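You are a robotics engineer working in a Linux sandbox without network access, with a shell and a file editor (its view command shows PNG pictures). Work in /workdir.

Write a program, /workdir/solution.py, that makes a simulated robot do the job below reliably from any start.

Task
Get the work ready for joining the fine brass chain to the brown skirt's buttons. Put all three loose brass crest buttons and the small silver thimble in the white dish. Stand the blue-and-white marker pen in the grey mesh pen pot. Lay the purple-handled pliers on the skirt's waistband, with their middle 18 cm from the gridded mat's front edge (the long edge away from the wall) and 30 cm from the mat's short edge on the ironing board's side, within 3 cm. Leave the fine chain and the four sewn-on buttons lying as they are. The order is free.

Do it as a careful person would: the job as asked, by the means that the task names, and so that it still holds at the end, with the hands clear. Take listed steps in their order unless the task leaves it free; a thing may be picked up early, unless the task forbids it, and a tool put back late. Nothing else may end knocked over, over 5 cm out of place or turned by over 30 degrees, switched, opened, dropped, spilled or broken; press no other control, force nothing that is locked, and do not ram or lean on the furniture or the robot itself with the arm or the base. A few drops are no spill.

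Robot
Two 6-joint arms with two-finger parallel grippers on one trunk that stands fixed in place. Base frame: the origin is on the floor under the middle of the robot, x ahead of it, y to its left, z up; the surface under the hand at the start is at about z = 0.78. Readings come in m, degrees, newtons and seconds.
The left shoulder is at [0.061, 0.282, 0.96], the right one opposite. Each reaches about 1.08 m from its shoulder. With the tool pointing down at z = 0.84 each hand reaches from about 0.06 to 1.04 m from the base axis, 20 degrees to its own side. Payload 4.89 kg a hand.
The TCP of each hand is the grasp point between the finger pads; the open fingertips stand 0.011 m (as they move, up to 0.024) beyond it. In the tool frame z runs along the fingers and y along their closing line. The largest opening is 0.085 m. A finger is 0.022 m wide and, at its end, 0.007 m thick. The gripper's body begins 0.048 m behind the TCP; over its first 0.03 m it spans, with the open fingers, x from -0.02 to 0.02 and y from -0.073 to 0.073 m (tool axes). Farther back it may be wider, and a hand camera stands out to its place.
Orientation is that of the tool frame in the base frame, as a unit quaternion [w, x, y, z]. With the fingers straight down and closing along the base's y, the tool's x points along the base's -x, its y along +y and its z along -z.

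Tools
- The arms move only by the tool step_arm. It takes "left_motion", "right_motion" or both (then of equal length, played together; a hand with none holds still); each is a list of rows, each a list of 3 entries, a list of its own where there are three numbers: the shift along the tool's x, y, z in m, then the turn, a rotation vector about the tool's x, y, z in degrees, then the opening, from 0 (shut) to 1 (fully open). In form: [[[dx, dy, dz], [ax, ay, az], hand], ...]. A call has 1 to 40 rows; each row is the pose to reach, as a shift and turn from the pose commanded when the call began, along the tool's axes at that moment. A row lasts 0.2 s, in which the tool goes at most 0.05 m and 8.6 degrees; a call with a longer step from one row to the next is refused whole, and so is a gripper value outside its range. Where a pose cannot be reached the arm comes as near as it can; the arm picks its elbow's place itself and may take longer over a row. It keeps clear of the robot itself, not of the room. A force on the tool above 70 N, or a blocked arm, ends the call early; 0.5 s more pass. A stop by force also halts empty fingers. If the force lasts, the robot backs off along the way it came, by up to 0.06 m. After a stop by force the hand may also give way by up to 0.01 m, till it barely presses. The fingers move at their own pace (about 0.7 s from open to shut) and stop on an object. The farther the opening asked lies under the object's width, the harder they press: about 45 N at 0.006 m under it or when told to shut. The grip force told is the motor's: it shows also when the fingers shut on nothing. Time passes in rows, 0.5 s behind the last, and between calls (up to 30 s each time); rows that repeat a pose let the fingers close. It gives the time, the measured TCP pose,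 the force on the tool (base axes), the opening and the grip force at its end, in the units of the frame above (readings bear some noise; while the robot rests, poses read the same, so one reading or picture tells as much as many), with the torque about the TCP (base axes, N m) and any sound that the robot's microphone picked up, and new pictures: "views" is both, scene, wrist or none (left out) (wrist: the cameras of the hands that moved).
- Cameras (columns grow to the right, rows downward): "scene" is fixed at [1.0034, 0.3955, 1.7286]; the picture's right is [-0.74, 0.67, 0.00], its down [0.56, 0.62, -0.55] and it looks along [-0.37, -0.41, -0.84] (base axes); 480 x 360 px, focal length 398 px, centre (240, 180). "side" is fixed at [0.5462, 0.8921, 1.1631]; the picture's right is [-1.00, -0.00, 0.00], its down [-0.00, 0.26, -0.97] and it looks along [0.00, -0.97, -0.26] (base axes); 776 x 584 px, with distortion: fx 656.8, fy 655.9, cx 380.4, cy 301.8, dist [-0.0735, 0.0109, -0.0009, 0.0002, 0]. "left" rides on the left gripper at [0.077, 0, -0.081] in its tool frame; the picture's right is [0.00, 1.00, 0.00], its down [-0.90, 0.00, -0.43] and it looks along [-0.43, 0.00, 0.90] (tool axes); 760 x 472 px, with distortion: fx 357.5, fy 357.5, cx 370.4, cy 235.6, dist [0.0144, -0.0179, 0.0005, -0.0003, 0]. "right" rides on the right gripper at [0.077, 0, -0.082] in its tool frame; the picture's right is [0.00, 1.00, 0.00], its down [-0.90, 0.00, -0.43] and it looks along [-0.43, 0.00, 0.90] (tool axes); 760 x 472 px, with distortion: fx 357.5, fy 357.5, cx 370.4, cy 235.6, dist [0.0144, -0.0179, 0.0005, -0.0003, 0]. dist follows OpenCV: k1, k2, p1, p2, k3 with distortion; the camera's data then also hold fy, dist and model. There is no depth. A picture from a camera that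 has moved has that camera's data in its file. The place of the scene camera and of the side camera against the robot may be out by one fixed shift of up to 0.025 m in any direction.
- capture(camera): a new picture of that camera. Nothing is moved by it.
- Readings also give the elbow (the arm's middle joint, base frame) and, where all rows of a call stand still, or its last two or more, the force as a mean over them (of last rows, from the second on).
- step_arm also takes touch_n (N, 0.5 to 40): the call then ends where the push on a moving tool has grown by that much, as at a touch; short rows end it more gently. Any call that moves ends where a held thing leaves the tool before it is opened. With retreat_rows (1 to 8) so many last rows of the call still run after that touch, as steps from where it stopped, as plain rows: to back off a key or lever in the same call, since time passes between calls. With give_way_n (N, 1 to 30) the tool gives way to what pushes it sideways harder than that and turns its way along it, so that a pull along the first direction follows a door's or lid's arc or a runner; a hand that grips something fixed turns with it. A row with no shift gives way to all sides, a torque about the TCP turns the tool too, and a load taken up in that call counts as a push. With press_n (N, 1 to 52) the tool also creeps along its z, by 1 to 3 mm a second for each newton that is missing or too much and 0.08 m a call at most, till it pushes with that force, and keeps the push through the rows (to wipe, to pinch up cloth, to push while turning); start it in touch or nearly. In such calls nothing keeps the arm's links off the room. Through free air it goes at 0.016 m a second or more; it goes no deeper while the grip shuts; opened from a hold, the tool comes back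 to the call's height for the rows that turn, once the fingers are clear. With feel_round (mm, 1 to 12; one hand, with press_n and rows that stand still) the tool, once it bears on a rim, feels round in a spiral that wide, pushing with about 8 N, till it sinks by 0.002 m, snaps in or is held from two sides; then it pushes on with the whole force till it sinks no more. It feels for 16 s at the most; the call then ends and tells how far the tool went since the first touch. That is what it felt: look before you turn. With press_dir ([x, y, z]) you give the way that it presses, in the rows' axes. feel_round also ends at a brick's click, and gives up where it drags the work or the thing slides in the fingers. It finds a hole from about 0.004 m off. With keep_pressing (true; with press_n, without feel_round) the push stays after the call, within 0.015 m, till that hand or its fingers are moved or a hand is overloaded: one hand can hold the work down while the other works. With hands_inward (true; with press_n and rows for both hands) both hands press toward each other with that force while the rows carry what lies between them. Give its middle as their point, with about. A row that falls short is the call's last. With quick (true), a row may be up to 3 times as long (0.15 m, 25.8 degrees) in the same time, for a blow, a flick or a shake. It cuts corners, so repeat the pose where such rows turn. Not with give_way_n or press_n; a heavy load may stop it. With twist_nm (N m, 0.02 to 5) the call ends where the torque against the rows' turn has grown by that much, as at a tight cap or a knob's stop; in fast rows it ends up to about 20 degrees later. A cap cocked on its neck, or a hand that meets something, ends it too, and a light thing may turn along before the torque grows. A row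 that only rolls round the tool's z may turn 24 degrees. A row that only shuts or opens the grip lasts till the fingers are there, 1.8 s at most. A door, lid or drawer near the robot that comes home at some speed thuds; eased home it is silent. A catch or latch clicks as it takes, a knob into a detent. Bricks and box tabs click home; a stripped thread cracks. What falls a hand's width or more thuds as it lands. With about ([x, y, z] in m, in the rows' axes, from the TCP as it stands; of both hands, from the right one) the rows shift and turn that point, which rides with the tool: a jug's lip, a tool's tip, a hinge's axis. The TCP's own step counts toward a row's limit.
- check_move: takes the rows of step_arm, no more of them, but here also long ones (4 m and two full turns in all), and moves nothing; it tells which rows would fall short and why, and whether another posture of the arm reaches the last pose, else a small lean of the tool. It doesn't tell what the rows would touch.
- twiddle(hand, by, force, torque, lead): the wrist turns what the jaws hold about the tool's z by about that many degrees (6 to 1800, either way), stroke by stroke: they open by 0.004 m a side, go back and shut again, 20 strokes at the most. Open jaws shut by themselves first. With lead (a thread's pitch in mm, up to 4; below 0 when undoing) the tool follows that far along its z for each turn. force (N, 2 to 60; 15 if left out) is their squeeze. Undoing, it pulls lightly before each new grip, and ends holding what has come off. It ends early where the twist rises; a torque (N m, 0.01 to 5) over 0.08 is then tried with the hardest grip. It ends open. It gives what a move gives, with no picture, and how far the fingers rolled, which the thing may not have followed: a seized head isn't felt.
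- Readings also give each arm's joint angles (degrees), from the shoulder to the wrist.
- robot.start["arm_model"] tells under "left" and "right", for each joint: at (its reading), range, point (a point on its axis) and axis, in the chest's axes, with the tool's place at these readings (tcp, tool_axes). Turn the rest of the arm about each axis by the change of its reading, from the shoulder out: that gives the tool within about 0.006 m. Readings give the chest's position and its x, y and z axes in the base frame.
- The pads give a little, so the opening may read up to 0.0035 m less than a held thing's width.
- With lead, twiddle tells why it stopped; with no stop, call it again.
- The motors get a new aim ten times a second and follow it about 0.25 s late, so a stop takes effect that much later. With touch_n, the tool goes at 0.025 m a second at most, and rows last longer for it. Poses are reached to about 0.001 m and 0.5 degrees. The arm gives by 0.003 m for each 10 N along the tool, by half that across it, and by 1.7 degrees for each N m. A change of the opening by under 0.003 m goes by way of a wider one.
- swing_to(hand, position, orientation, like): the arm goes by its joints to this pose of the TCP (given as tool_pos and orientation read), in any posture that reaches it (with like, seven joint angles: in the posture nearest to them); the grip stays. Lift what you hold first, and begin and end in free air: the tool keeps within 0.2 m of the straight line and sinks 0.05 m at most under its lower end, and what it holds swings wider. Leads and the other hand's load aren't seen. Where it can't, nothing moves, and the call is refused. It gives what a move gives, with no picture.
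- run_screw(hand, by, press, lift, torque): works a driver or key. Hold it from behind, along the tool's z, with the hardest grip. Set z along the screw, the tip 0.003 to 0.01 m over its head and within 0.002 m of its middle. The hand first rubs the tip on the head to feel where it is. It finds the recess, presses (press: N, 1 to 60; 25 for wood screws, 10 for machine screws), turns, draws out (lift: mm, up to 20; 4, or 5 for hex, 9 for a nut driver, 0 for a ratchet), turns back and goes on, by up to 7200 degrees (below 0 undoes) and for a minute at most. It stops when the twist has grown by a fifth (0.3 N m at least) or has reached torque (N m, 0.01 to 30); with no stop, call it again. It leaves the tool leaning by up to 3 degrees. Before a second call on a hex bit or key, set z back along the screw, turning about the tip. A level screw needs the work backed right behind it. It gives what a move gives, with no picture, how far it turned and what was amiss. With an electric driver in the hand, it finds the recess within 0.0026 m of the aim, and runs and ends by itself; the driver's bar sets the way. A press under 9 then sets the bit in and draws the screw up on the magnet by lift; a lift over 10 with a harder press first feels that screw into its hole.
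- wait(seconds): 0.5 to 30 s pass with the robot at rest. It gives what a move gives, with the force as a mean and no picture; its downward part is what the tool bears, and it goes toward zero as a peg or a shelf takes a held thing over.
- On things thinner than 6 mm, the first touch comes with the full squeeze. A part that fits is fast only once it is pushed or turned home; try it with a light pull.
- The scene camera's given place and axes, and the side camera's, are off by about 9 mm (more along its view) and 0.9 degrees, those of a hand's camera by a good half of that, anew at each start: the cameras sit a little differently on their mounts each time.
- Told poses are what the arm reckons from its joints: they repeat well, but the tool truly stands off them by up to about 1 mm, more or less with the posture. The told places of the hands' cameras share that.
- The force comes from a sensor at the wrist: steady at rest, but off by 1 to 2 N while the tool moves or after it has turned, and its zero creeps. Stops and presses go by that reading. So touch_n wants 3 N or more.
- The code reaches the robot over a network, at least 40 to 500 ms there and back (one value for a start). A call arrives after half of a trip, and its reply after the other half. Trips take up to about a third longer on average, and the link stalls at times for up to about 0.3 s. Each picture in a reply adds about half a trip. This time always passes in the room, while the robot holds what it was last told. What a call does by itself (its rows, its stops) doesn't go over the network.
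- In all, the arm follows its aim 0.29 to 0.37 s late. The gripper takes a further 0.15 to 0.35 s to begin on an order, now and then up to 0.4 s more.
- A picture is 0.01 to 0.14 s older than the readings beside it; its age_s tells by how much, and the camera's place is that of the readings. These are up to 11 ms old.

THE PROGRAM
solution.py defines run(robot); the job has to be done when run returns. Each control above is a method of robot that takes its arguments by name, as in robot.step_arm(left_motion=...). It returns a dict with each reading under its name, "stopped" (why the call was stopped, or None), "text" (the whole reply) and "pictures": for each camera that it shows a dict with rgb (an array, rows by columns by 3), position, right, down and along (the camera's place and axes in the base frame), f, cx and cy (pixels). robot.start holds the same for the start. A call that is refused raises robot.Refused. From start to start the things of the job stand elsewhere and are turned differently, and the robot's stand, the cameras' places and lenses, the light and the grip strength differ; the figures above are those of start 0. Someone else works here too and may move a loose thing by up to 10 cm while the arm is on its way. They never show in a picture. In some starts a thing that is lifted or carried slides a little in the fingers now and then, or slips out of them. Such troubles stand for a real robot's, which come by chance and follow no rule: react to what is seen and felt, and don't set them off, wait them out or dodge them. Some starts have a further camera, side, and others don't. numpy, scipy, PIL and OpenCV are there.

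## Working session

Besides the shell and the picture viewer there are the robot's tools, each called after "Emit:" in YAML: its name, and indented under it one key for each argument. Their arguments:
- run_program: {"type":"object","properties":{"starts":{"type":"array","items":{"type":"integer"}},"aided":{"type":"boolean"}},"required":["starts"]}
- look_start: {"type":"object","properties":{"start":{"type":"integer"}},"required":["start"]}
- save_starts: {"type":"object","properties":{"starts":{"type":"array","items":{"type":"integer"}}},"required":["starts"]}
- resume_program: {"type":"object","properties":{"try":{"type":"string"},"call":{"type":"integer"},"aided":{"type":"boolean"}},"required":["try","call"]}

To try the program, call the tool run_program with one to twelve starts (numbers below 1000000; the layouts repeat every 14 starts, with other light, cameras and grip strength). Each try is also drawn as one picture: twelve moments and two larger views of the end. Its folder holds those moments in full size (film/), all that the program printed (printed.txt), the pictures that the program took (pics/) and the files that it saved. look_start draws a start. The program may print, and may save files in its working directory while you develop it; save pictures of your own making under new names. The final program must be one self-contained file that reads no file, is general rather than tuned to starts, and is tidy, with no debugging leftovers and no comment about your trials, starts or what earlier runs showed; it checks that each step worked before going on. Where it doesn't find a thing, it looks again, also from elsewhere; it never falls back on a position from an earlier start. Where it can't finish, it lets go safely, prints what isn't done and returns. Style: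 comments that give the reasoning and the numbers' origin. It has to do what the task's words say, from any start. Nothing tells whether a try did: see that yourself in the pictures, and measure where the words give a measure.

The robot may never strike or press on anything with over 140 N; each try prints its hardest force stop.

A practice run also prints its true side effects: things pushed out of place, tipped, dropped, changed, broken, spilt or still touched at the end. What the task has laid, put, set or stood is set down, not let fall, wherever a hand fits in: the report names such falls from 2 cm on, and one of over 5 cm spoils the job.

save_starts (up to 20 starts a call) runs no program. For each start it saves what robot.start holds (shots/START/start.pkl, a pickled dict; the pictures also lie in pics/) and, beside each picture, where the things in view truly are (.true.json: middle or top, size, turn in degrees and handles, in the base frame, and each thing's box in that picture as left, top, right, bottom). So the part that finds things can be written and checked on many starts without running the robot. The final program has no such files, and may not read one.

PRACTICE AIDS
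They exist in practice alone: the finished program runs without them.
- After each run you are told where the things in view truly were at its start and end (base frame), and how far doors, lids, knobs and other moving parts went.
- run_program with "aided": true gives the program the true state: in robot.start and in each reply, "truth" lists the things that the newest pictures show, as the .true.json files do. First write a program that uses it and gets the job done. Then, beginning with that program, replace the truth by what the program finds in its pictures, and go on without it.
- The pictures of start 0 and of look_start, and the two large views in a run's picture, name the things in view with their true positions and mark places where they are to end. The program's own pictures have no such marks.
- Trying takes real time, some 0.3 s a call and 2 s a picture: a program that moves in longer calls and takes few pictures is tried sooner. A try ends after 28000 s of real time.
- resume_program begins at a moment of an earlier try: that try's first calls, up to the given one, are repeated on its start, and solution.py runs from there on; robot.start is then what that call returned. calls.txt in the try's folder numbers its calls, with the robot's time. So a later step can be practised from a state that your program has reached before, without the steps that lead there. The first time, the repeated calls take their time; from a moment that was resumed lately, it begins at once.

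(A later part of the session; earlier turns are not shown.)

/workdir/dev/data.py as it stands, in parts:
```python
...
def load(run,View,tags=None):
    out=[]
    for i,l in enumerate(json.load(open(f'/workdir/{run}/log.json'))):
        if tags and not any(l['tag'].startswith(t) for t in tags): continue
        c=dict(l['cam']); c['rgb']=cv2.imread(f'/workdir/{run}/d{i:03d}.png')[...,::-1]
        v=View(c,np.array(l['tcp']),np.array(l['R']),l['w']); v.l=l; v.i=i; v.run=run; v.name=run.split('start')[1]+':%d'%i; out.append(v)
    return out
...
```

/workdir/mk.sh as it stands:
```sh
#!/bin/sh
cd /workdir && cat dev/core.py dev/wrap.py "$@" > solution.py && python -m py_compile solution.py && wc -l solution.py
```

View /workdir/v/a.png

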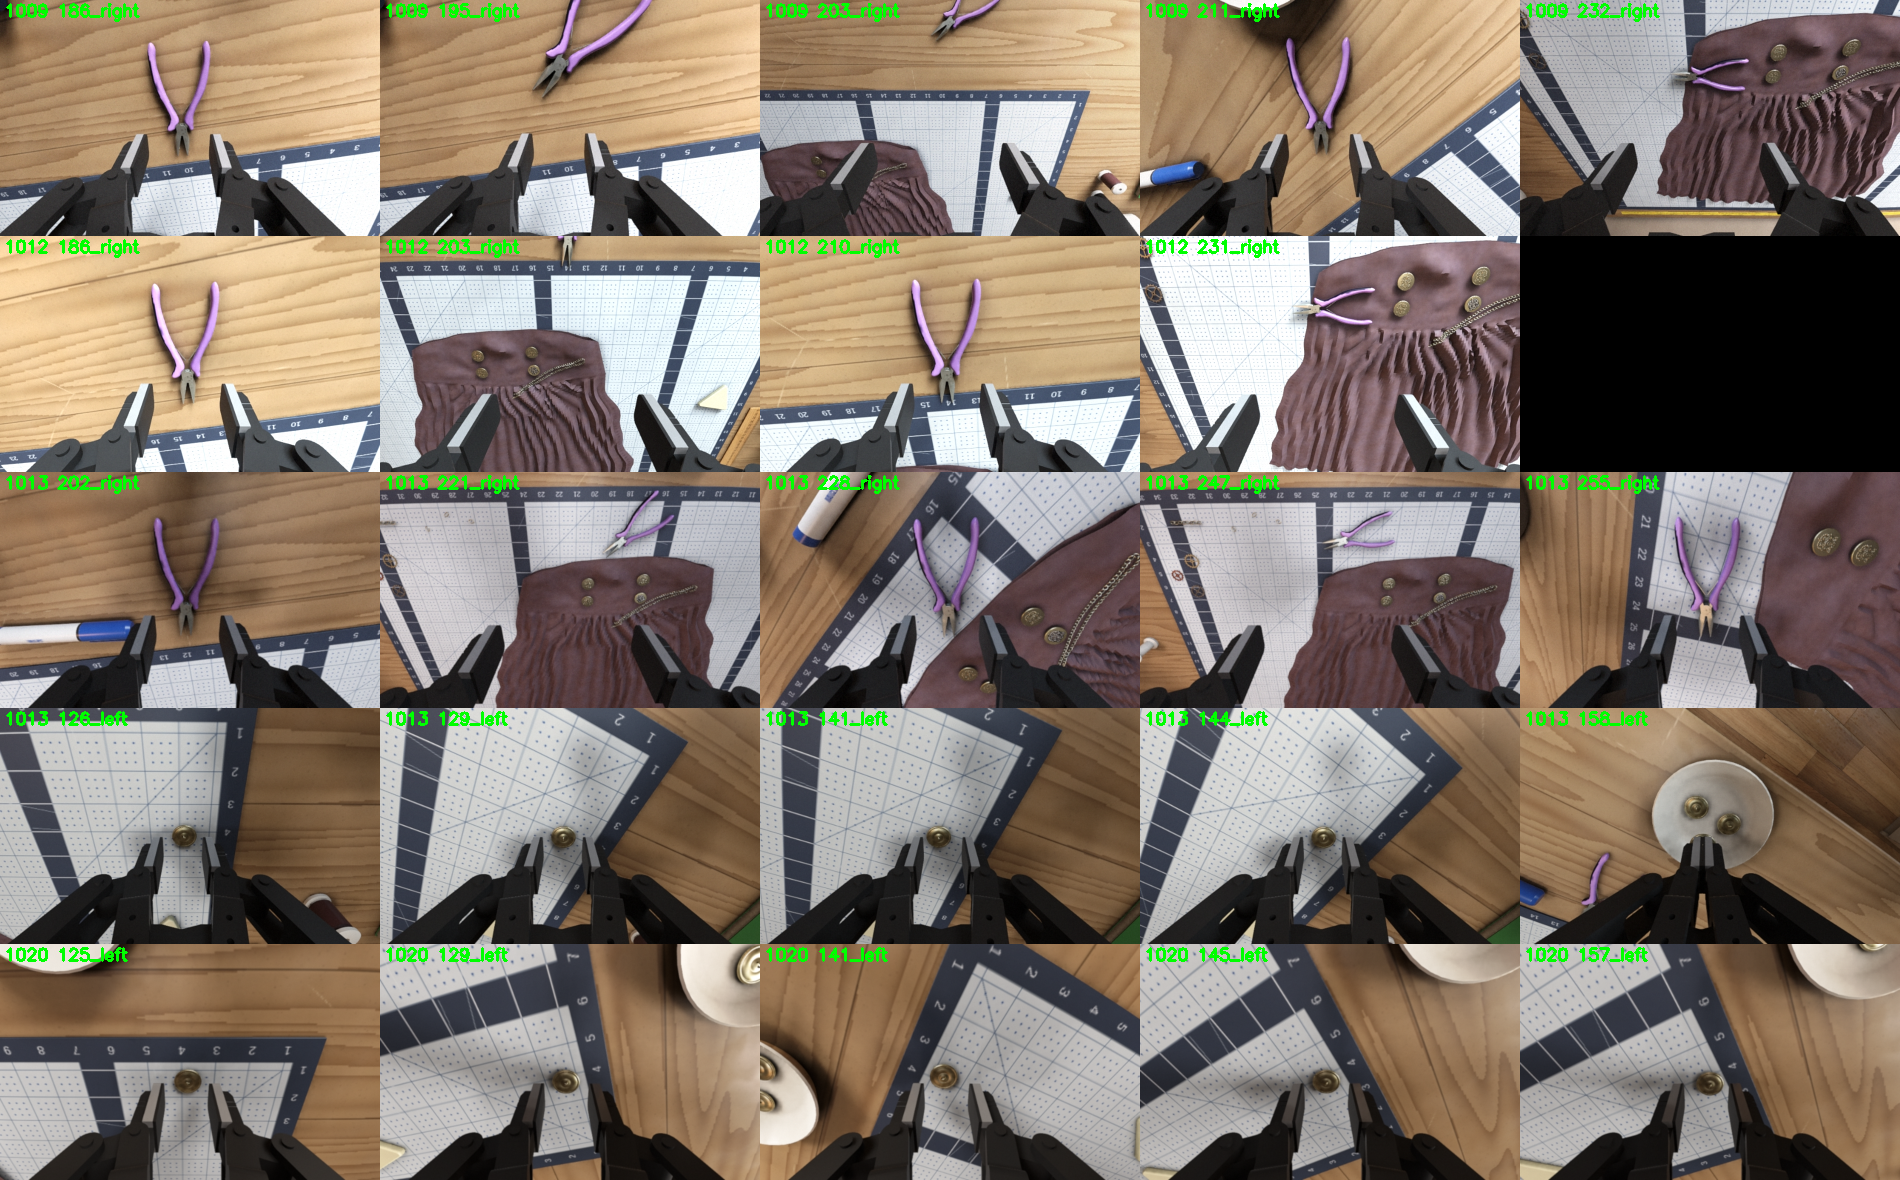

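Emit:
run_program:
  starts: [70001,81236,92471,103706,214941,326176,437411,548646,659881,771116,882351,993586]

```text
start 70001: the program ran to its end; ended at 590 s after 324 calls; force stops 0; side effects: none; picture: runs/033_start70001/film.png
truly, at the start (base frame, m): spare crest button middle [0.78, 0.3, 0.785], turned -70.0 degrees; white dish middle [0.503, 0.199, 0.79], turned -10.0 degrees; spare crest button middle [0.765, 0.26, 0.785], turned 40.0 degrees; spare crest button middle [0.835, 0.31, 0.785], turned -150.0 degrees; thimble middle [0.652, 0.219, 0.791], turned -45.0 degrees; fabric marker middle [0.52, -0.059, 0.789], turned 54.0 degrees; pen pot middle [0.62, -0.459, 0.829], turned -53.0 degrees; chain-nose pliers middle [0.662, 0.099, 0.784], turned 0.0 degrees; gathered skirt middle [0.992, -0.105, 0.786], its own corners [[0.848, 0.048, 0.789], [0.864, -0.261, 0.788], [1.247, -0.377, 0.783], [1.24, 0.156, 0.783]], 100% lying open; fine brass chain middle [0.918, -0.038, 0.788]
truly, at the end (base frame, m): spare crest button middle [0.502, 0.216, 0.787], turned -70.0 degrees; white dish middle [0.503, 0.199, 0.79], turned -10.0 degrees; spare crest button middle [0.502, 0.184, 0.791], turned 39.0 degrees; spare crest button middle [0.503, 0.181, 0.787], turned -150.0 degrees; thimble middle [0.52, 0.199, 0.795], turned -45.0 degrees; fabric marker middle [0.639, -0.46, 0.851], turned 2.0 degrees; pen pot middle [0.62, -0.459, 0.829], turned -53.0 degrees; chain-nose pliers middle [0.902, -0.25, 0.788], turned -79.0 degrees; gathered skirt middle [0.992, -0.105, 0.786], its own corners [[0.848, 0.048, 0.789], [0.864, -0.262, 0.786], [1.247, -0.377, 0.783], [1.24, 0.156, 0.783]], 100% lying open; fine brass chain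 middle [0.918, -0.038, 0.788]
truly, parts that move: chain-nose pliers grip turns from 17 (shut) to 0 (open) degrees: 17 at the start, -0 to 17.4 on the way, 17.4 at the end; ring side turns from 0 (shut) to -30 (open) degrees: -0 at the start, -0 to -0 on the way, -0 at the end; ring side turns from 0 (shut) to -30 (open) degrees: 0 at the start, 0 to 0 on the way, 0 at the end; ring side turns from 0 (shut) to -30 (open) degrees: 0 at the start, 0 to 0 on the way, 0 at the end; ring side turns from 0 (shut) to -30 (open) degrees: -0 at the start, -0 to -0 on the way, -0 at the end; ring side turns from 0 (shut) to -30 (open) degrees: 0 at the start, 0 to 0 on the way, 0 at the end
Not done, or not seen to be done: all three loose buttons in the dish

start 81236: the program ran to its end; ended at 429 s after 219 calls; force stops 0; side effects: none; picture: runs/033_start81236/film.png
truly, at the start (base frame, m): spare crest button middle [0.78, 0.3, 0.785], turned -70.0 degrees; white dish middle [0.647, 0.176, 0.79], turned 6.0 degrees; spare crest button middle [0.765, 0.26, 0.785], turned 40.0 degrees; spare crest button middle [0.835, 0.31, 0.785], turned -150.0 degrees; thimble middle [0.682, 0.537, 0.791], turned 14.0 degrees; fabric marker middle [0.633, -0.285, 0.789], turned -172.0 degrees; pen pot middle [0.486, -0.101, 0.829], turned 96.0 degrees; chain-nose pliers middle [0.605, -0.018, 0.784], turned 0.0 degrees; gathered skirt middle [0.992, -0.105, 0.786], its own corners [[0.848, 0.048, 0.789], [0.864, -0.261, 0.788], [1.247, -0.377, 0.783], [1.24, 0.156, 0.783]], 100% lying open; fine brass chain middle [0.918, -0.038, 0.788]; chain-nose pliers grip middle [0.603, 0.003, 0.783], turned to 17.0 degrees (shut 17.0, open 0.0)
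truly, at the end (base frame, m): spare crest button middle [0.645, 0.162, 0.787], turned -70.0 degrees; white dish middle [0.647, 0.176, 0.79], turned 6.0 degrees; spare crest button middle [0.644, 0.191, 0.787], turned 40.0 degrees; spare crest button middle [0.661, 0.176, 0.787], turned -150.0 degrees; thimble middle [0.629, 0.176, 0.795], turned 12.0 degrees; fabric marker middle [0.508, -0.104, 0.852], turned -3.0 degrees; pen pot middle [0.486, -0.101, 0.829], turned 96.0 degrees; chain-nose pliers middle [0.902, -0.251, 0.788], turned -79.0 degrees; gathered skirt middle [0.992, -0.105, 0.786], its own corners [[0.848, 0.048, 0.789], [0.864, -0.262, 0.786], [1.247, -0.377, 0.783], [1.24, 0.156, 0.783]], 100% lying open; fine brass chain middle [0.918, -0.038, 0.788]
truly, parts that move: chain-nose pliers grip turns from 17 (shut) to 0 (open) degrees: 17 at the start, 6.8 to 17.7 on the way, 17.7 at the end; ring side turns from 0 (shut) to -30 (open) degrees: 0 at the start, 0 to 0 on the way, 0 at the end; ring side turns from 0 (shut) to -30 (open) degrees: -0 at the start, -0 to -0 on the way, -0 at the end; ring side turns from 0 (shut) to -30 (open) degrees: 0 at the start, 0 to 0 on the way, 0 at the end; ring side turns from 0 (shut) to -30 (open) degrees: -0 at the start, -0 to -0 on the way, -0 at the end; ring side turns from 0 (shut) to -30 (open) degrees: 0 at the start, 0 to 0 on the way, 0 at the end
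All done and checked.

start 92471: the program ran to its end; ended at 424 s after 220 calls; force stops 0; side effects: none; picture: runs/033_start92471/film.png
truly, at the start (base frame, m): spare crest button middle [0.78, 0.3, 0.785], turned -70.0 degrees; white dish middle [0.503, 0.199, 0.79], turned -10.0 degrees; spare crest button middle [0.765, 0.26, 0.785], turned 40.0 degrees; spare crest button middle [0.835, 0.31, 0.785], turned -150.0 degrees; thimble middle [0.652, 0.219, 0.791], turned -45.0 degrees; fabric marker middle [0.52, -0.059, 0.789], turned 54.0 degrees; pen pot middle [0.62, -0.459, 0.829], turned -53.0 degrees; chain-nose pliers middle [0.662, 0.099, 0.784], turned 0.0 degrees; gathered skirt middle [0.992, -0.105, 0.786], its own corners [[0.848, 0.048, 0.789], [0.864, -0.261, 0.788], [1.247, -0.377, 0.783], [1.24, 0.156, 0.783]], 100% lying open; fine brass chain middle [0.918, -0.038, 0.788]
truly, at the end (base frame, m): spare crest button middle [0.502, 0.184, 0.787], turned -71.0 degrees; white dish middle [0.503, 0.199, 0.79], turned -10.0 degrees; spare crest button middle [0.503, 0.215, 0.787], turned 41.0 degrees; spare crest button middle [0.519, 0.199, 0.787], turned -151.0 degrees; thimble middle [0.486, 0.199, 0.795], turned -45.0 degrees; fabric marker middle [0.639, -0.461, 0.851], turned 0.0 degrees; pen pot middle [0.62, -0.459, 0.829], turned -53.0 degrees; chain-nose pliers middle [0.902, -0.248, 0.788], turned -81.0 degrees; gathered skirt middle [0.992, -0.105, 0.786], its own corners [[0.848, 0.048, 0.789], [0.864, -0.262, 0.786], [1.247, -0.377, 0.783], [1.24, 0.156, 0.783]], 100% lying open; fine brass chain middle [0.918, -0.038, 0.788]
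truly, parts that move: chain-nose pliers grip turns from 17 (shut) to 0 (open) degrees: 17 at the start, -0 to 17 on the way, 16.2 at the end; ring side turns from 0 (shut) to -30 (open) degrees: 0 at the start, 0 to 0 on the way, 0 at the end; ring side turns from 0 (shut) to -30 (open) degrees: -0 at the start, -0 to -0 on the way, -0 at the end; ring side turns from 0 (shut) to -30 (open) degrees: 0 at the start, 0 to 0 on the way, 0 at the end; ring side turns from 0 (shut) to -30 (open) degrees: -0 at the start, -0 to -0 on the way, -0 at the end; ring side turns from 0 (shut) to -30 (open) degrees: 0 at the start, 0 to 0 on the way, 0 at the end
All done and checked.

start 103706: the program ran to its end; ended at 395 s after 219 calls; force stops 0; side effects: none; picture: runs/033_start103706/film.png
truly, at the start (base frame, m): spare crest button middle [0.78, 0.3, 0.785], turned -70.0 degrees; white dish middle [0.647, 0.176, 0.79], turned 6.0 degrees; spare crest button middle [0.765, 0.26, 0.785], turned 40.0 degrees; spare crest button middle [0.835, 0.31, 0.785], turned -150.0 degrees; thimble middle [0.682, 0.537, 0.791], turned 14.0 degrees; fabric marker middle [0.633, -0.285, 0.789], turned -172.0 degrees; pen pot middle [0.486, -0.101, 0.829], turned 96.0 degrees; chain-nose pliers middle [0.605, -0.018, 0.784], turned 0.0 degrees; gathered skirt middle [0.992, -0.105, 0.786], its own corners [[0.848, 0.048, 0.789], [0.864, -0.262, 0.788], [1.247, -0.377, 0.783], [1.24, 0.155, 0.783]], 100% lying open; fine brass chain middle [0.918, -0.038, 0.788]; chain-nose pliers grip middle [0.603, 0.003, 0.783], turned to 17.0 degrees (shut 17.0, open 0.0)
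truly, at the end (base frame, m): spare crest button middle [0.646, 0.16, 0.787], turned -71.0 degrees; white dish middle [0.647, 0.176, 0.79], turned 6.0 degrees; spare crest button middle [0.646, 0.193, 0.787], turned 40.0 degrees; spare crest button middle [0.662, 0.176, 0.787], turned -149.0 degrees; thimble middle [0.629, 0.176, 0.795], turned 12.0 degrees; fabric marker middle [0.505, -0.104, 0.85], turned 4.0 degrees; pen pot middle [0.487, -0.101, 0.829], turned 95.0 degrees; chain-nose pliers middle [0.902, -0.249, 0.788], turned -78.0 degrees; gathered skirt middle [0.992, -0.105, 0.786], its own corners [[0.848, 0.048, 0.789], [0.864, -0.262, 0.786], [1.247, -0.377, 0.783], [1.24, 0.155, 0.783]], 100% lying open; fine brass chain middle [0.918, -0.038, 0.788]
truly, parts that move: chain-nose pliers grip turns from 17 (shut) to 0 (open) degrees: 17 at the start, 6.1 to 17.6 on the way, 17.6 at the end; ring side turns from 0 (shut) to -30 (open) degrees: 0 at the start, 0 to 0 on the way, 0 at the end; ring side turns from 0 (shut) to -30 (open) degrees: -0 at the start, -0 to -0 on the way, -0 at the end; ring side turns from 0 (shut) to -30 (open) degrees: 0 at the start, 0 to 0 on the way, 0 at the end; ring side turns from 0 (shut) to -30 (open) degrees: -0 at the start, -0 to -0 on the way, -0 at the end; ring side turns from 0 (shut) to -30 (open) degrees: 0 at the start, 0 to 0 on the way, 0 at the end; ring side turns from 0 (shut) to -30 (open) degrees: 0 at the start, 0 to 0 on the way, 0 at the end
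All done and checked.

start 214941: the program ran to its end; ended at 365 s after 231 calls; force stops 0; side effects: none; picture: runs/033_start214941/film.png
truly, at the start (base frame, m): spare crest button middle [0.78, 0.3, 0.785], turned -70.0 degrees; white dish middle [0.603, 0.15, 0.79], turned 139.0 degrees; spare crest button middle [0.765, 0.26, 0.785], turned 40.0 degrees; spare crest button middle [0.835, 0.31, 0.785], turned -150.0 degrees; thimble middle [0.476, 0.35, 0.791], turned 102.0 degrees; fabric marker middle [0.576, -0.128, 0.789], turned -4.0 degrees; pen pot middle [0.546, -0.216, 0.829], turned -37.0 degrees; chain-nose pliers middle [0.584, 0.003, 0.784], turned 0.0 degrees; gathered skirt middle [0.992, -0.105, 0.786], its own corners [[0.848, 0.048, 0.789], [0.864, -0.262, 0.788], [1.247, -0.377, 0.783], [1.24, 0.155, 0.783]], 100% lying open; fine brass chain middle [0.918, -0.038, 0.788]; chain-nose pliers grip middle [0.582, 0.024, 0.783], turned to 17.0 degrees (shut 17.0, open 0.0)
truly, at the end (base frame, m): spare crest button middle [0.602, 0.135, 0.787], turned -69.0 degrees; white dish middle [0.603, 0.15, 0.79], turned 139.0 degrees; spare crest button middle [0.602, 0.167, 0.787], turned 40.0 degrees; spare crest button middle [0.619, 0.15, 0.787], turned -151.0 degrees; thimble middle [0.586, 0.151, 0.795], turned 44.0 degrees; fabric marker middle [0.565, -0.218, 0.851], turned -3.0 degrees; pen pot middle [0.546, -0.216, 0.829], turned -37.0 degrees; chain-nose pliers middle [0.902, -0.251, 0.788], turned -79.0 degrees; gathered skirt middle [0.992, -0.105, 0.786], its own corners [[0.848, 0.048, 0.789], [0.864, -0.262, 0.786], [1.247, -0.377, 0.783], [1.24, 0.155, 0.783]], 100% lying open; fine brass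 chain middle [0.918, -0.038, 0.788]
truly, parts that move: chain-nose pliers grip turns from 17 (shut) to 0 (open) degrees: 17 at the start, 6.9 to 17.6 on the way, 17.6 at the end; ring side turns from 0 (shut) to -30 (open) degrees: 0 at the start, 0 to 0 on the way, 0 at the end; ring side turns from 0 (shut) to -30 (open) degrees: -0 at the start, -0 to -0 on the way, -0 at the end; ring side turns from 0 (shut) to -30 (open) degrees: 0 at the start, 0 to 0 on the way, 0 at the end; ring side turns from 0 (shut) to -30 (open) degrees: 0 at the start, 0 to 0 on the way, 0 at the end; ring side turns from 0 (shut) to -30 (open) degrees: 0 at the start, 0 to 0 on the way, 0 at the end
All done and checked.

start 326176: the program ran to its end; ended at 357 s after 218 calls; force stops 0; side effects: none; picture: runs/033_start326176/film.png
truly, at the start (base frame, m): spare crest button middle [0.78, 0.25, 0.785], turned -70.0 degrees; white dish middle [0.62, 0.301, 0.79], turned 178.0 degrees; spare crest button middle [0.765, 0.21, 0.785], turned 40.0 degrees; spare crest button middle [0.835, 0.26, 0.785], turned -150.0 degrees; thimble middle [0.594, 0.074, 0.791], turned -11.0 degrees; fabric marker middle [0.542, -0.274, 0.789], turned -67.0 degrees; pen pot middle [0.647, -0.32, 0.829], turned -101.0 degrees; chain-nose pliers middle [0.636, -0.055, 0.784], turned 0.0 degrees; gathered skirt middle [0.992, -0.155, 0.786], its own corners [[0.848, -0.002, 0.789], [0.864, -0.312, 0.788], [1.247, -0.427, 0.783], [1.24, 0.105, 0.783]], 100% lying open; fine brass chain middle [0.918, -0.088, 0.788]; chain-nose pliers grip middle [0.634, -0.034, 0.783], turned to 17.0 degrees (shut 17.0, open 0.0)
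truly, at the end (base frame, m): spare crest button middle [0.618, 0.317, 0.787], turned -68.0 degrees; white dish middle [0.62, 0.301, 0.79], turned 178.0 degrees; spare crest button middle [0.621, 0.283, 0.787], turned 41.0 degrees; spare crest button middle [0.636, 0.3, 0.787], turned -149.0 degrees; thimble middle [0.605, 0.299, 0.795], turned -10.0 degrees; fabric marker middle [0.666, -0.321, 0.851], turned 179.0 degrees; pen pot middle [0.647, -0.32, 0.829], turned -101.0 degrees; chain-nose pliers middle [0.901, -0.299, 0.788], turned -80.0 degrees; gathered skirt middle [0.992, -0.155, 0.786], its own corners [[0.848, -0.002, 0.789], [0.864, -0.312, 0.786], [1.247, -0.427, 0.783], [1.24, 0.105, 0.783]], 100% lying open; fine brass chain middle [0.918, -0.088, 0.788]
truly, parts that move: chain-nose pliers grip turns from 17 (shut) to 0 (open) degrees: 17 at the start, -0 to 17 on the way, 16.8 at the end; ring side turns from 0 (shut) to -30 (open) degrees: -0 at the start, -0 to -0 on the way, -0 at the end
All done and checked.

start 437411: the program ran to its end; ended at 396 s after 222 calls; force stops 0; side effects: none; picture: runs/033_start437411/film.png
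truly, at the start (base frame, m): spare crest button middle [0.78, 0.25, 0.785], turned -70.0 degrees; white dish middle [0.508, 0.321, 0.79], turned -100.0 degrees; spare crest button middle [0.765, 0.21, 0.785], turned 40.0 degrees; spare crest button middle [0.835, 0.26, 0.785], turned -150.0 degrees; thimble middle [0.57, 0.436, 0.791], turned -6.0 degrees; fabric marker middle [0.609, -0.101, 0.789], turned 13.0 degrees; pen pot middle [0.586, -0.281, 0.829], turned 10.0 degrees; chain-nose pliers middle [0.599, 0.016, 0.784], turned 0.0 degrees; gathered skirt middle [0.992, -0.155, 0.786], its own corners [[0.848, -0.002, 0.789], [0.864, -0.311, 0.788], [1.247, -0.427, 0.783], [1.24, 0.106, 0.783]], 100% lying open; fine brass chain middle [0.918, -0.088, 0.788]; chain-nose pliers grip middle [0.597, 0.037, 0.783], turned to 17.0 degrees (shut 17.0, open 0.0)
truly, at the end (base frame, m): spare crest button middle [0.507, 0.339, 0.787], turned -68.0 degrees; white dish middle [0.508, 0.321, 0.79], turned -100.0 degrees; spare crest button middle [0.507, 0.304, 0.787], turned 40.0 degrees; spare crest button middle [0.523, 0.321, 0.787], turned -151.0 degrees; thimble middle [0.492, 0.321, 0.795], turned -8.0 degrees; fabric marker middle [0.605, -0.283, 0.851], turned 2.0 degrees; pen pot middle [0.586, -0.281, 0.829], turned 10.0 degrees; chain-nose pliers middle [0.901, -0.298, 0.788], turned -80.0 degrees; gathered skirt middle [0.992, -0.155, 0.786], its own corners [[0.848, -0.002, 0.789], [0.864, -0.312, 0.786], [1.247, -0.427, 0.783], [1.24, 0.106, 0.783]], 100% lying open; fine brass chain middle [0.918, -0.088, 0.788]
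truly, parts that move: chain-nose pliers grip turns from 17 (shut) to 0 (open) degrees: 17 at the start, -0 to 17 on the way, 16.9 at the end; ring side turns from 0 (shut) to -30 (open) degrees: -0 at the start, -0 to -0 on the way, -0 at the end
All done and checked.

start 548646: the program ran to its end; ended at 368 s after 232 calls; force stops 0; side effects: none; picture: runs/033_start548646/film.png
truly, at the start (base frame, m): spare crest button middle [0.78, 0.25, 0.785], turned -70.0 degrees; white dish middle [0.584, 0.264, 0.79], turned -29.0 degrees; spare crest button middle [0.765, 0.21, 0.785], turned 40.0 degrees; spare crest button middle [0.835, 0.26, 0.785], turned -150.0 degrees; thimble middle [0.462, 0.194, 0.791], turned 130.0 degrees; fabric marker middle [0.515, -0.025, 0.789], turned -100.0 degrees; pen pot middle [0.643, -0.245, 0.829], turned -22.0 degrees; chain-nose pliers middle [0.665, -0.095, 0.784], turned 0.0 degrees; gathered skirt middle [0.992, -0.155, 0.786], its own corners [[0.848, -0.002, 0.789], [0.864, -0.311, 0.788], [1.247, -0.427, 0.783], [1.24, 0.106, 0.783]], 100% lying open; fine brass chain middle [0.918, -0.088, 0.788]
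truly, at the end (base frame, m): spare crest button middle [0.583, 0.249, 0.787], turned -65.0 degrees; white dish middle [0.584, 0.264, 0.79], turned -29.0 degrees; spare crest button middle [0.583, 0.28, 0.787], turned 42.0 degrees; spare crest button middle [0.567, 0.263, 0.787], turned -149.0 degrees; thimble middle [0.6, 0.264, 0.795], turned 132.0 degrees; fabric marker middle [0.662, -0.244, 0.851], turned 12.0 degrees; pen pot middle [0.643, -0.245, 0.829], turned -22.0 degrees; chain-nose pliers middle [0.902, -0.299, 0.788], turned -80.0 degrees; gathered skirt middle [0.992, -0.155, 0.786], its own corners [[0.848, -0.002, 0.789], [0.864, -0.312, 0.786], [1.247, -0.427, 0.783], [1.24, 0.106, 0.783]], 100% lying open; fine brass chain middle [0.918, -0.088, 0.788]
truly, parts that move: chain-nose pliers grip turns from 17 (shut) to 0 (open) degrees: 17 at the start, -0 to 17 on the way, 16 at the end; ring side turns from 0 (shut) to -30 (open) degrees: -0 at the start, -0 to -0 on the way, -0 at the end
All done and checked.

start 659881: the program ran to its end; ended at 354 s after 218 calls; force stops 0; side effects: none; picture: runs/033_start659881/film.png
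truly, at the start (base frame, m): spare crest button middle [0.78, 0.25, 0.785], turned -70.0 degrees; white dish middle [0.51, 0.066, 0.79], turned 90.0 degrees; spare crest button middle [0.765, 0.21, 0.785], turned 40.0 degrees; spare crest button middle [0.835, 0.26, 0.785], turned -150.0 degrees; thimble middle [0.69, 0.234, 0.791], turned -143.0 degrees; fabric marker middle [0.688, -0.112, 0.789], turned 85.0 degrees; pen pot middle [0.611, -0.237, 0.829], turned -84.0 degrees; chain-nose pliers middle [0.656, 0.004, 0.784], turned 0.0 degrees; gathered skirt middle [0.992, -0.155, 0.786], its own corners [[0.848, -0.002, 0.789], [0.864, -0.312, 0.788], [1.247, -0.427, 0.783], [1.24, 0.105, 0.783]], 100% lying open; fine brass chain middle [0.918, -0.088, 0.788]; sewn crest button middle [0.877, -0.205, 0.787], turned -93.0 degrees; sewn crest button middle [0.911, -0.204, 0.786], turned -97.0 degrees; sewn crest button middle [0.87, -0.111, 0.786], turned -89.0 degrees; chain-nose pliers grip middle [0.654, 0.025, 0.783], turned to 17.0 degrees (shut 17.0, open 0.0); sewn crest button middle [0.905, -0.11, 0.786], turned -58.0 degrees
truly, at the end (base frame, m): spare crest button middle [0.509, 0.052, 0.787], turned -67.0 degrees; white dish middle [0.51, 0.066, 0.79], turned 90.0 degrees; spare crest button middle [0.509, 0.082, 0.787], turned 40.0 degrees; spare crest button middle [0.493, 0.066, 0.787], turned -149.0 degrees; thimble middle [0.526, 0.068, 0.795], turned -142.0 degrees; fabric marker middle [0.631, -0.237, 0.851], turned 0.0 degrees; pen pot middle [0.611, -0.237, 0.829], turned -84.0 degrees; chain-nose pliers middle [0.902, -0.298, 0.788], turned -80.0 degrees; gathered skirt middle [0.992, -0.155, 0.786], its own corners [[0.848,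 -0.002, 0.789], [0.864, -0.312, 0.786], [1.247, -0.427, 0.783], [1.24, 0.105, 0.783]], 100% lying open; fine brass chain middle [0.918, -0.088, 0.788]
truly, parts that move: chain-nose pliers grip turns from 17 (shut) to 0 (open) degrees: 17 at the start, -0 to 17.6 on the way, 17.6 at the end
All done and checked.

start 771116: the program ran to its end; ended at 359 s after 219 calls; force stops 0; side effects: none; picture: runs/033_start771116/film.png
truly, at the start (base frame, m): spare crest button middle [0.73, 0.25, 0.785], turned -70.0 degrees; white dish middle [0.519, 0.124, 0.79], turned 80.0 degrees; spare crest button middle [0.715, 0.21, 0.785], turned 40.0 degrees; spare crest button middle [0.785, 0.26, 0.785], turned -150.0 degrees; thimble middle [0.563, 0.281, 0.791], turned -158.0 degrees; fabric marker middle [0.626, -0.185, 0.789], turned -104.0 degrees; pen pot middle [0.436, -0.18, 0.829], turned -3.0 degrees; chain-nose pliers middle [0.571, -0.085, 0.784], turned 0.0 degrees; gathered skirt middle [0.942, -0.155, 0.786], its own corners [[0.798, -0.002, 0.789], [0.814, -0.311, 0.788], [1.197, -0.427, 0.783], [1.19, 0.106, 0.783]], 100% lying open; fine brass chain middle [0.868, -0.088, 0.788]; chain-nose pliers grip middle [0.569, -0.064, 0.783], turned to 17.0 degrees (shut 17.0, open 0.0); thread spool middle [0.87, 0.405, 0.801], turned -90.0 degrees; notebook middle [0.82, 0.57, 0.786], turned -84.0 degrees; thread spool middle [0.93, 0.41, 0.801], turned -90.0 degrees
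truly, at the end (base frame, m): spare crest button middle [0.517, 0.141, 0.787], turned -70.0 degrees; white dish middle [0.519, 0.124, 0.79], turned 80.0 degrees; spare crest button middle [0.517, 0.107, 0.787], turned 40.0 degrees; spare crest button middle [0.533, 0.124, 0.787], turned -150.0 degrees; thimble middle [0.502, 0.125, 0.795], turned -156.0 degrees; fabric marker middle [0.455, -0.183, 0.851], turned 0.0 degrees; pen pot middle [0.436, -0.18, 0.829], turned -3.0 degrees; chain-nose pliers middle [0.852, -0.299, 0.788], turned -80.0 degrees; gathered skirt middle [0.942, -0.155, 0.786], its own corners [[0.798, -0.002, 0.789], [0.814, -0.312, 0.786], [1.197, -0.427, 0.783], [1.19, 0.106, 0.783]], 100% lying open; fine brass chain middle [0.868, -0.088, 0.788]
truly, parts that move: chain-nose pliers grip turns from 17 (shut) to 0 (open) degrees: 17 at the start, 3 to 17 on the way, 16 at the end; ring side turns from 0 (shut) to -30 (open) degrees: 0 at the start, 0 to 0 on the way, 0 at the end; ring side turns from 0 (shut) to -30 (open) degrees: -0 at the start, -0 to -0 on the way, -0 at the end
All done and checked.

start 882351: the program ran to its end; ended at 1155 s after 1077 calls; force stops 0; side effects: none; picture: runs/033_start882351/film.png
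truly, at the start (base frame, m): spare crest button middle [0.78, 0.3, 0.785], turned -70.0 degrees; white dish middle [0.503, 0.199, 0.79], turned -10.0 degrees; spare crest button middle [0.765, 0.26, 0.785], turned 40.0 degrees; spare crest button middle [0.835, 0.31, 0.785], turned -150.0 degrees; thimble middle [0.652, 0.219, 0.791], turned -45.0 degrees; fabric marker middle [0.52, -0.059, 0.789], turned 54.0 degrees; pen pot middle [0.62, -0.459, 0.829], turned -53.0 degrees; chain-nose pliers middle [0.662, 0.099, 0.784], turned 0.0 degrees; gathered skirt middle [0.992, -0.105, 0.786], its own corners [[0.848, 0.048, 0.789], [0.864, -0.262, 0.788], [1.247, -0.377, 0.783], [1.24, 0.155, 0.783]], 100% lying open; fine brass chain middle [0.918, -0.038, 0.788]; chain-nose pliers grip middle [0.66, 0.12, 0.783], turned to 17.0 degrees (shut 17.0, open 0.0)
truly, at the end (base frame, m): spare crest button middle [0.502, 0.184, 0.787], turned -69.0 degrees; white dish middle [0.503, 0.199, 0.79], turned -10.0 degrees; spare crest button middle [0.501, 0.214, 0.787], turned 41.0 degrees; spare crest button middle [0.517, 0.198, 0.787], turned -149.0 degrees; thimble middle [0.486, 0.2, 0.795], turned -45.0 degrees; fabric marker middle [0.639, -0.461, 0.851], turned 5.0 degrees; pen pot middle [0.62, -0.459, 0.829], turned -53.0 degrees; chain-nose pliers middle [0.715, 0.424, 0.784], turned 36.0 degrees; gathered skirt middle [0.992, -0.105, 0.786], its own corners [[0.848, 0.048, 0.789], [0.864, -0.262, 0.788], [1.247, -0.377, 0.783], [1.24, 0.155, 0.783]], 100% lying open; fine brass chain middle [0.918, -0.038, 0.788]
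truly, parts that move: chain-nose pliers grip turns from 17 (shut) to 0 (open) degrees: 17 at the start, -0 to 17.7 on the way, 17.1 at the end; ring side turns from 0 (shut) to -30 (open) degrees: 0 at the start, 0 to 0 on the way, 0 at the end; ring side turns from 0 (shut) to -30 (open) degrees: -0 at the start, -0 to -0 on the way, -0 at the end; ring side turns from 0 (shut) to -30 (open) degrees: 0 at the start, 0 to 0 on the way, 0 at the end; ring side turns from 0 (shut) to -30 (open) degrees: -0 at the start, -0 to -0 on the way, -0 at the end; ring side turns from 0 (shut) to -30 (open) degrees: 0 at the start, 0 to 0 on the way, 0 at the end
Not done, or not seen to be done: the pliers on the waistband

start 993586: the program ran to its end; ended at 418 s after 227 calls; force stops 0; side effects: none; picture: runs/033_start993586/film.png
truly, at the start (base frame, m): spare crest button middle [0.78, 0.3, 0.785], turned -70.0 degrees; white dish middle [0.51, 0.174, 0.79], turned 8.0 degrees; spare crest button middle [0.765, 0.26, 0.785], turned 40.0 degrees; spare crest button middle [0.835, 0.31, 0.785], turned -150.0 degrees; thimble middle [0.686, 0.216, 0.791], turned 40.0 degrees; fabric marker middle [0.608, 0.03, 0.789], turned 146.0 degrees; pen pot middle [0.634, -0.156, 0.829], turned -80.0 degrees; chain-nose pliers middle [0.603, -0.045, 0.784], turned 0.0 degrees; gathered skirt middle [0.992, -0.105, 0.786], its own corners [[0.848, 0.048, 0.789], [0.864, -0.261, 0.788], [1.247, -0.377, 0.783], [1.24, 0.156, 0.783]], 100% lying open; fine brass chain middle [0.918, -0.038, 0.788]; chain-nose pliers grip middle [0.601, -0.024, 0.783], turned to 17.0 degrees (shut 17.0, open 0.0)
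truly, at the end (base frame, m): spare crest button middle [0.509, 0.191, 0.787], turned -69.0 degrees; white dish middle [0.51, 0.174, 0.79], turned 8.0 degrees; spare crest button middle [0.508, 0.157, 0.787], turned 40.0 degrees; spare crest button middle [0.492, 0.174, 0.787], turned -150.0 degrees; thimble middle [0.527, 0.174, 0.795], turned 42.0 degrees; fabric marker middle [0.653, -0.159, 0.851], turned -2.0 degrees; pen pot middle [0.634, -0.156, 0.829], turned -80.0 degrees; chain-nose pliers middle [0.902, -0.25, 0.788], turned -79.0 degrees; gathered skirt middle [0.992, -0.105, 0.786], its own corners [[0.848, 0.048, 0.789], [0.864, -0.262, 0.786], [1.247, -0.377, 0.783], [1.24, 0.156, 0.783]], 100% lying open; fine brass chain middle [0.918, -0.038, 0.788]
truly, parts that move: chain-nose pliers grip turns from 17 (shut) to 0 (open) degrees: 17 at the start, -0 to 17 on the way, 16.1 at the end; ring side turns from 0 (shut) to -30 (open) degrees: 0 at the start, 0 to 0 on the way, 0 at the end; ring side turns from 0 (shut) to -30 (open) degrees: -0 at the start, -0 to -0 on the way, -0 at the end; ring side turns from 0 (shut) to -30 (open) degrees: 0 at the start, 0 to 0 on the way, 0 at the end; ring side turns from 0 (shut) to -30 (open) degrees: -0 at the start, -0 to -0 on the way, -0 at the end; ring side turns from 0 (shut) to -30 (open) degrees: 0 at the start, 0 to 0 on the way, 0 at the end
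All done and checked.
```

```bash
cd /workdir && cp dev/core.py dev/core_v2.py && python - <<'E'
import cv2, numpy as np, glob, os, json
for d in ['033_start882351','033_start70001']:
    fs=sorted((f for f in glob.glob('runs/'+d+'/pics/*.json') if not os.path.basename(f).startswith('000')), key=lambda f:int(os.path.basename(f).split('_')[0]))
    print(d,len(fs),' '.join('%s%s(%.2f,%.2f,%.2f)'%(os.path.basename(f).split('_')[0],os.path.basename(f).split('_')[1][0],*json.load(open(f))['position']) for f in fs[14:60]))
E
awk '{print $4}' runs/033_start882351/calls.txt | sort | uniq -c
```

```text
033_start882351 147 057l(0.69,0.24,0.91) 061l(0.72,0.20,0.91) 075l(0.46,0.16,0.92) 084l(0.47,0.16,0.97) 090l(0.70,0.30,0.91) 093l(0.73,0.36,0.91) 107l(0.46,0.25,0.92) 116l(0.48,0.24,0.97) 122l(0.76,0.31,0.91) 125l(0.77,0.27,0.90) 139l(0.46,0.16,0.92) 147l(0.46,0.17,0.97) 151l(0.46,0.17,0.97) 156l(0.58,0.22,0.92) 168l(0.41,0.20,0.92) 176l(0.46,0.20,0.97) 199r(0.67,0.15,1.07) 202r(0.64,0.10,1.07) 206r(0.67,0.06,1.07) 210r(0.60,0.16,0.93) 228r(0.66,0.19,1.07) 232r(0.63,0.15,1.07) 235r(0.66,0.10,1.07) 239r(0.60,0.16,0.93) 257r(0.66,0.19,1.07) 261r(0.63,0.15,1.07) 264r(0.66,0.10,1.07) 268r(0.60,0.16,0.93) 286r(0.66,0.19,1.07) 289r(0.63,0.15,1.07) 293r(0.66,0.10,1.07) 297r(0.60,0.16,0.93) 315r(0.66,0.19,1.07) 318r(0.63,0.15,1.07) 321r(0.66,0.11,1.07) 325r(0.60,0.16,0.93) 343r(0.66,0.20,1.07) 347r(0.63,0.15,1.07) 350r(0.66,0.11,1.07) 354r(0.60,0.15,0.93) 372r(0.66,0.20,1.07) 375r(0.63,0.15,1.07) 378r(0.66,0.11,1.07) 382r(0.60,0.15,0.93) 398r(0.66,0.20,1.07) 401r(0.63,0.15,1.07)
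033_start70001 73 059l(0.71,0.28,0.91) 063l(0.74,0.36,0.91) 077l(0.47,0.28,0.92) 086l(0.48,0.24,0.97) 092l(0.76,0.31,0.91) 095l(0.77,0.27,0.91) 110l(0.43,0.15,0.92) 119l(0.46,0.18,0.97) 125l(0.69,0.26,0.91) 128l(0.72,0.20,0.90) 143l(0.45,0.13,0.92) 152l(0.47,0.16,0.97) 155l(0.47,0.16,0.97) 159l(0.48,0.56,1.18) 162l(0.38,0.46,1.14) 164l(0.38,0.14,1.14) 167l(0.59,0.18,1.10) 170l(0.58,0.48,1.07) 173l(0.66,0.50,1.10) 176l(0.64,0.26,1.08) 181l(0.45,0.20,0.97) 184l(0.54,0.46,1.18) 187l(0.43,0.36,1.14) 190l(0.43,0.04,1.14) 193l(0.65,0.09,1.10) 195l(0.64,0.38,1.07) 199l(0.71,0.40,1.10) 202l(0.69,0.16,1.08) 207l(0.81,0.36,1.02) 212l(0.46,0.20,0.97) 217l(0.57,0.22,0.92) 229l(0.44,0.20,0.92) 237l(0.46,0.20,0.97) 243r(0.60,0.12,0.93) 265r(0.80,-0.26,1.03) 269r(0.54,-0.03,0.95) 282r(0.58,-0.53,1.08) 290r(0.60,-0.46,1.13) 293r(0.60,-0.46,1.13) 298r(0.80,-0.26,1.02) 305l(0.46,0.20,0.97) 308l(0.45,0.20,0.97) 311l(0.55,0.57,1.18) 314l(0.45,0.47,1.14) 316l(0.46,0.15,1.14) 319l(0.67,0.20,1.10)
    147 capture
    397 check_move
    533 step_arm
```

View /workdir/runs/033_start882351/film.png

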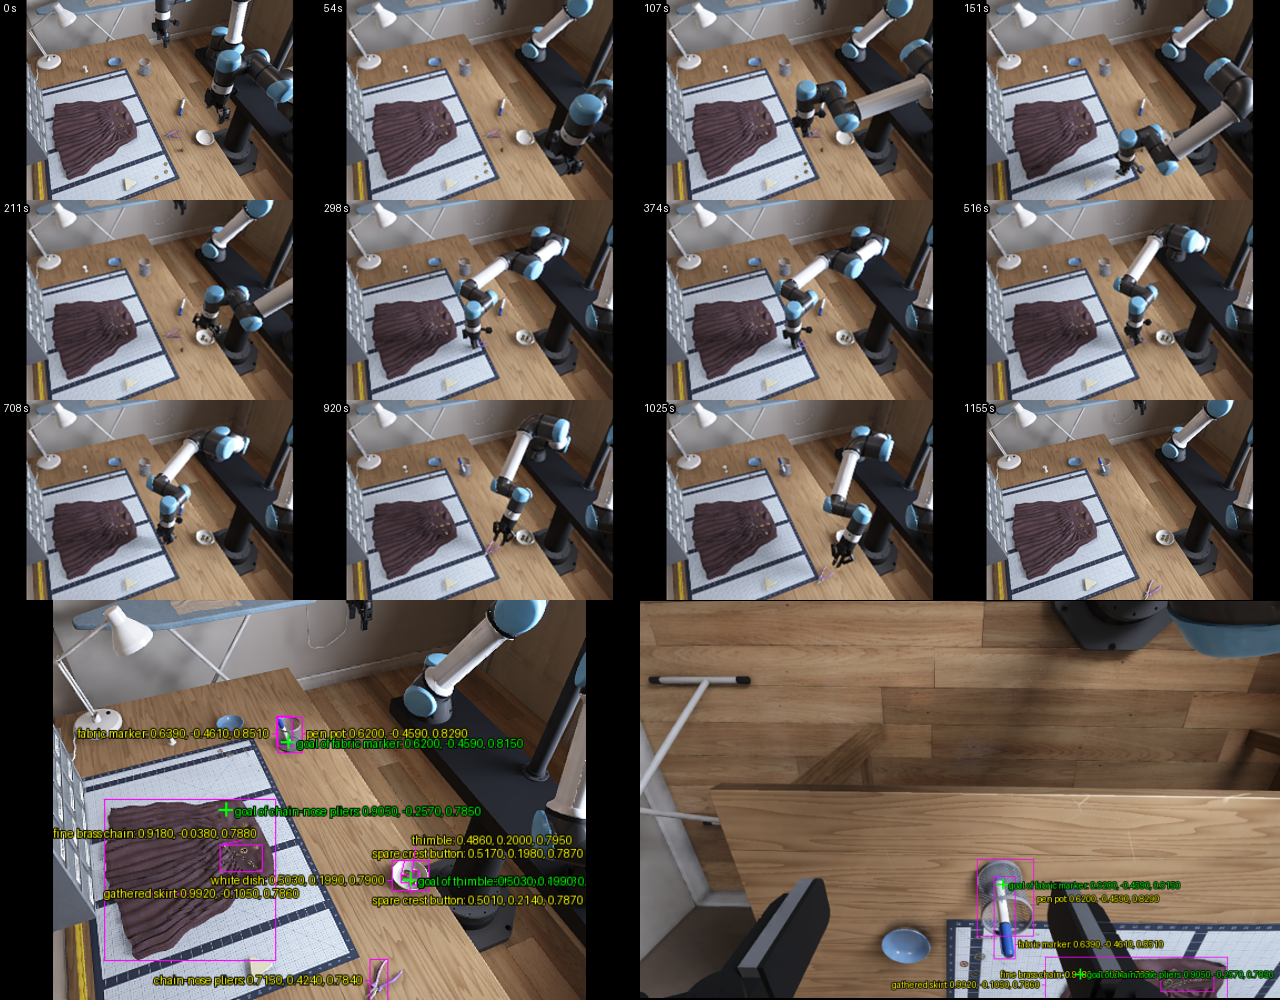

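```bash
cd /workdir && ./mk.sh && sed -n '177,230p' runs/033_start882351/calls.txt | awk '{printf "%s:%s:%s ", $1,$2,substr($4,1,4)}'
```

```text
1276 solution.py
177:279.0:chec 178:282.5:step 179:282.6:capt 180:282.8:chec 181:286.5:step 182:288.2:step 183:288.3:capt 184:289.5:step 185:291.9:step 186:292.8:step 187:294.7:step 188:296.1:step 189:296.3:chec 190:298.4:step 191:298.5:chec 192:300.6:step 193:301.5:step 194:302.5:step 195:304.6:step 196:307.7:step 197:307.8:chec 198:310.1:step 199:313.2:step 200:313.3:capt 201:313.4:chec 202:316.9:step 203:317.0:capt 204:317.1:chec 205:320.6:step 206:320.7:capt 207:320.9:chec 208:324.6:step 209:326.3:step 210:326.4:capt 211:327.6:step 212:329.9:step 213:330.8:step 214:332.9:step 215:334.4:step 216:334.5:chec 217:336.6:step 218:336.7:chec 219:338.8:step 220:339.7:step 221:340.8:step 222:342.8:step 223:345.9:step 224:346.0:chec 225:347.7:step 226:350.8:step 227:350.9:capt 228:351.0:chec 229:354.5:step 230:354.6:capt 
```

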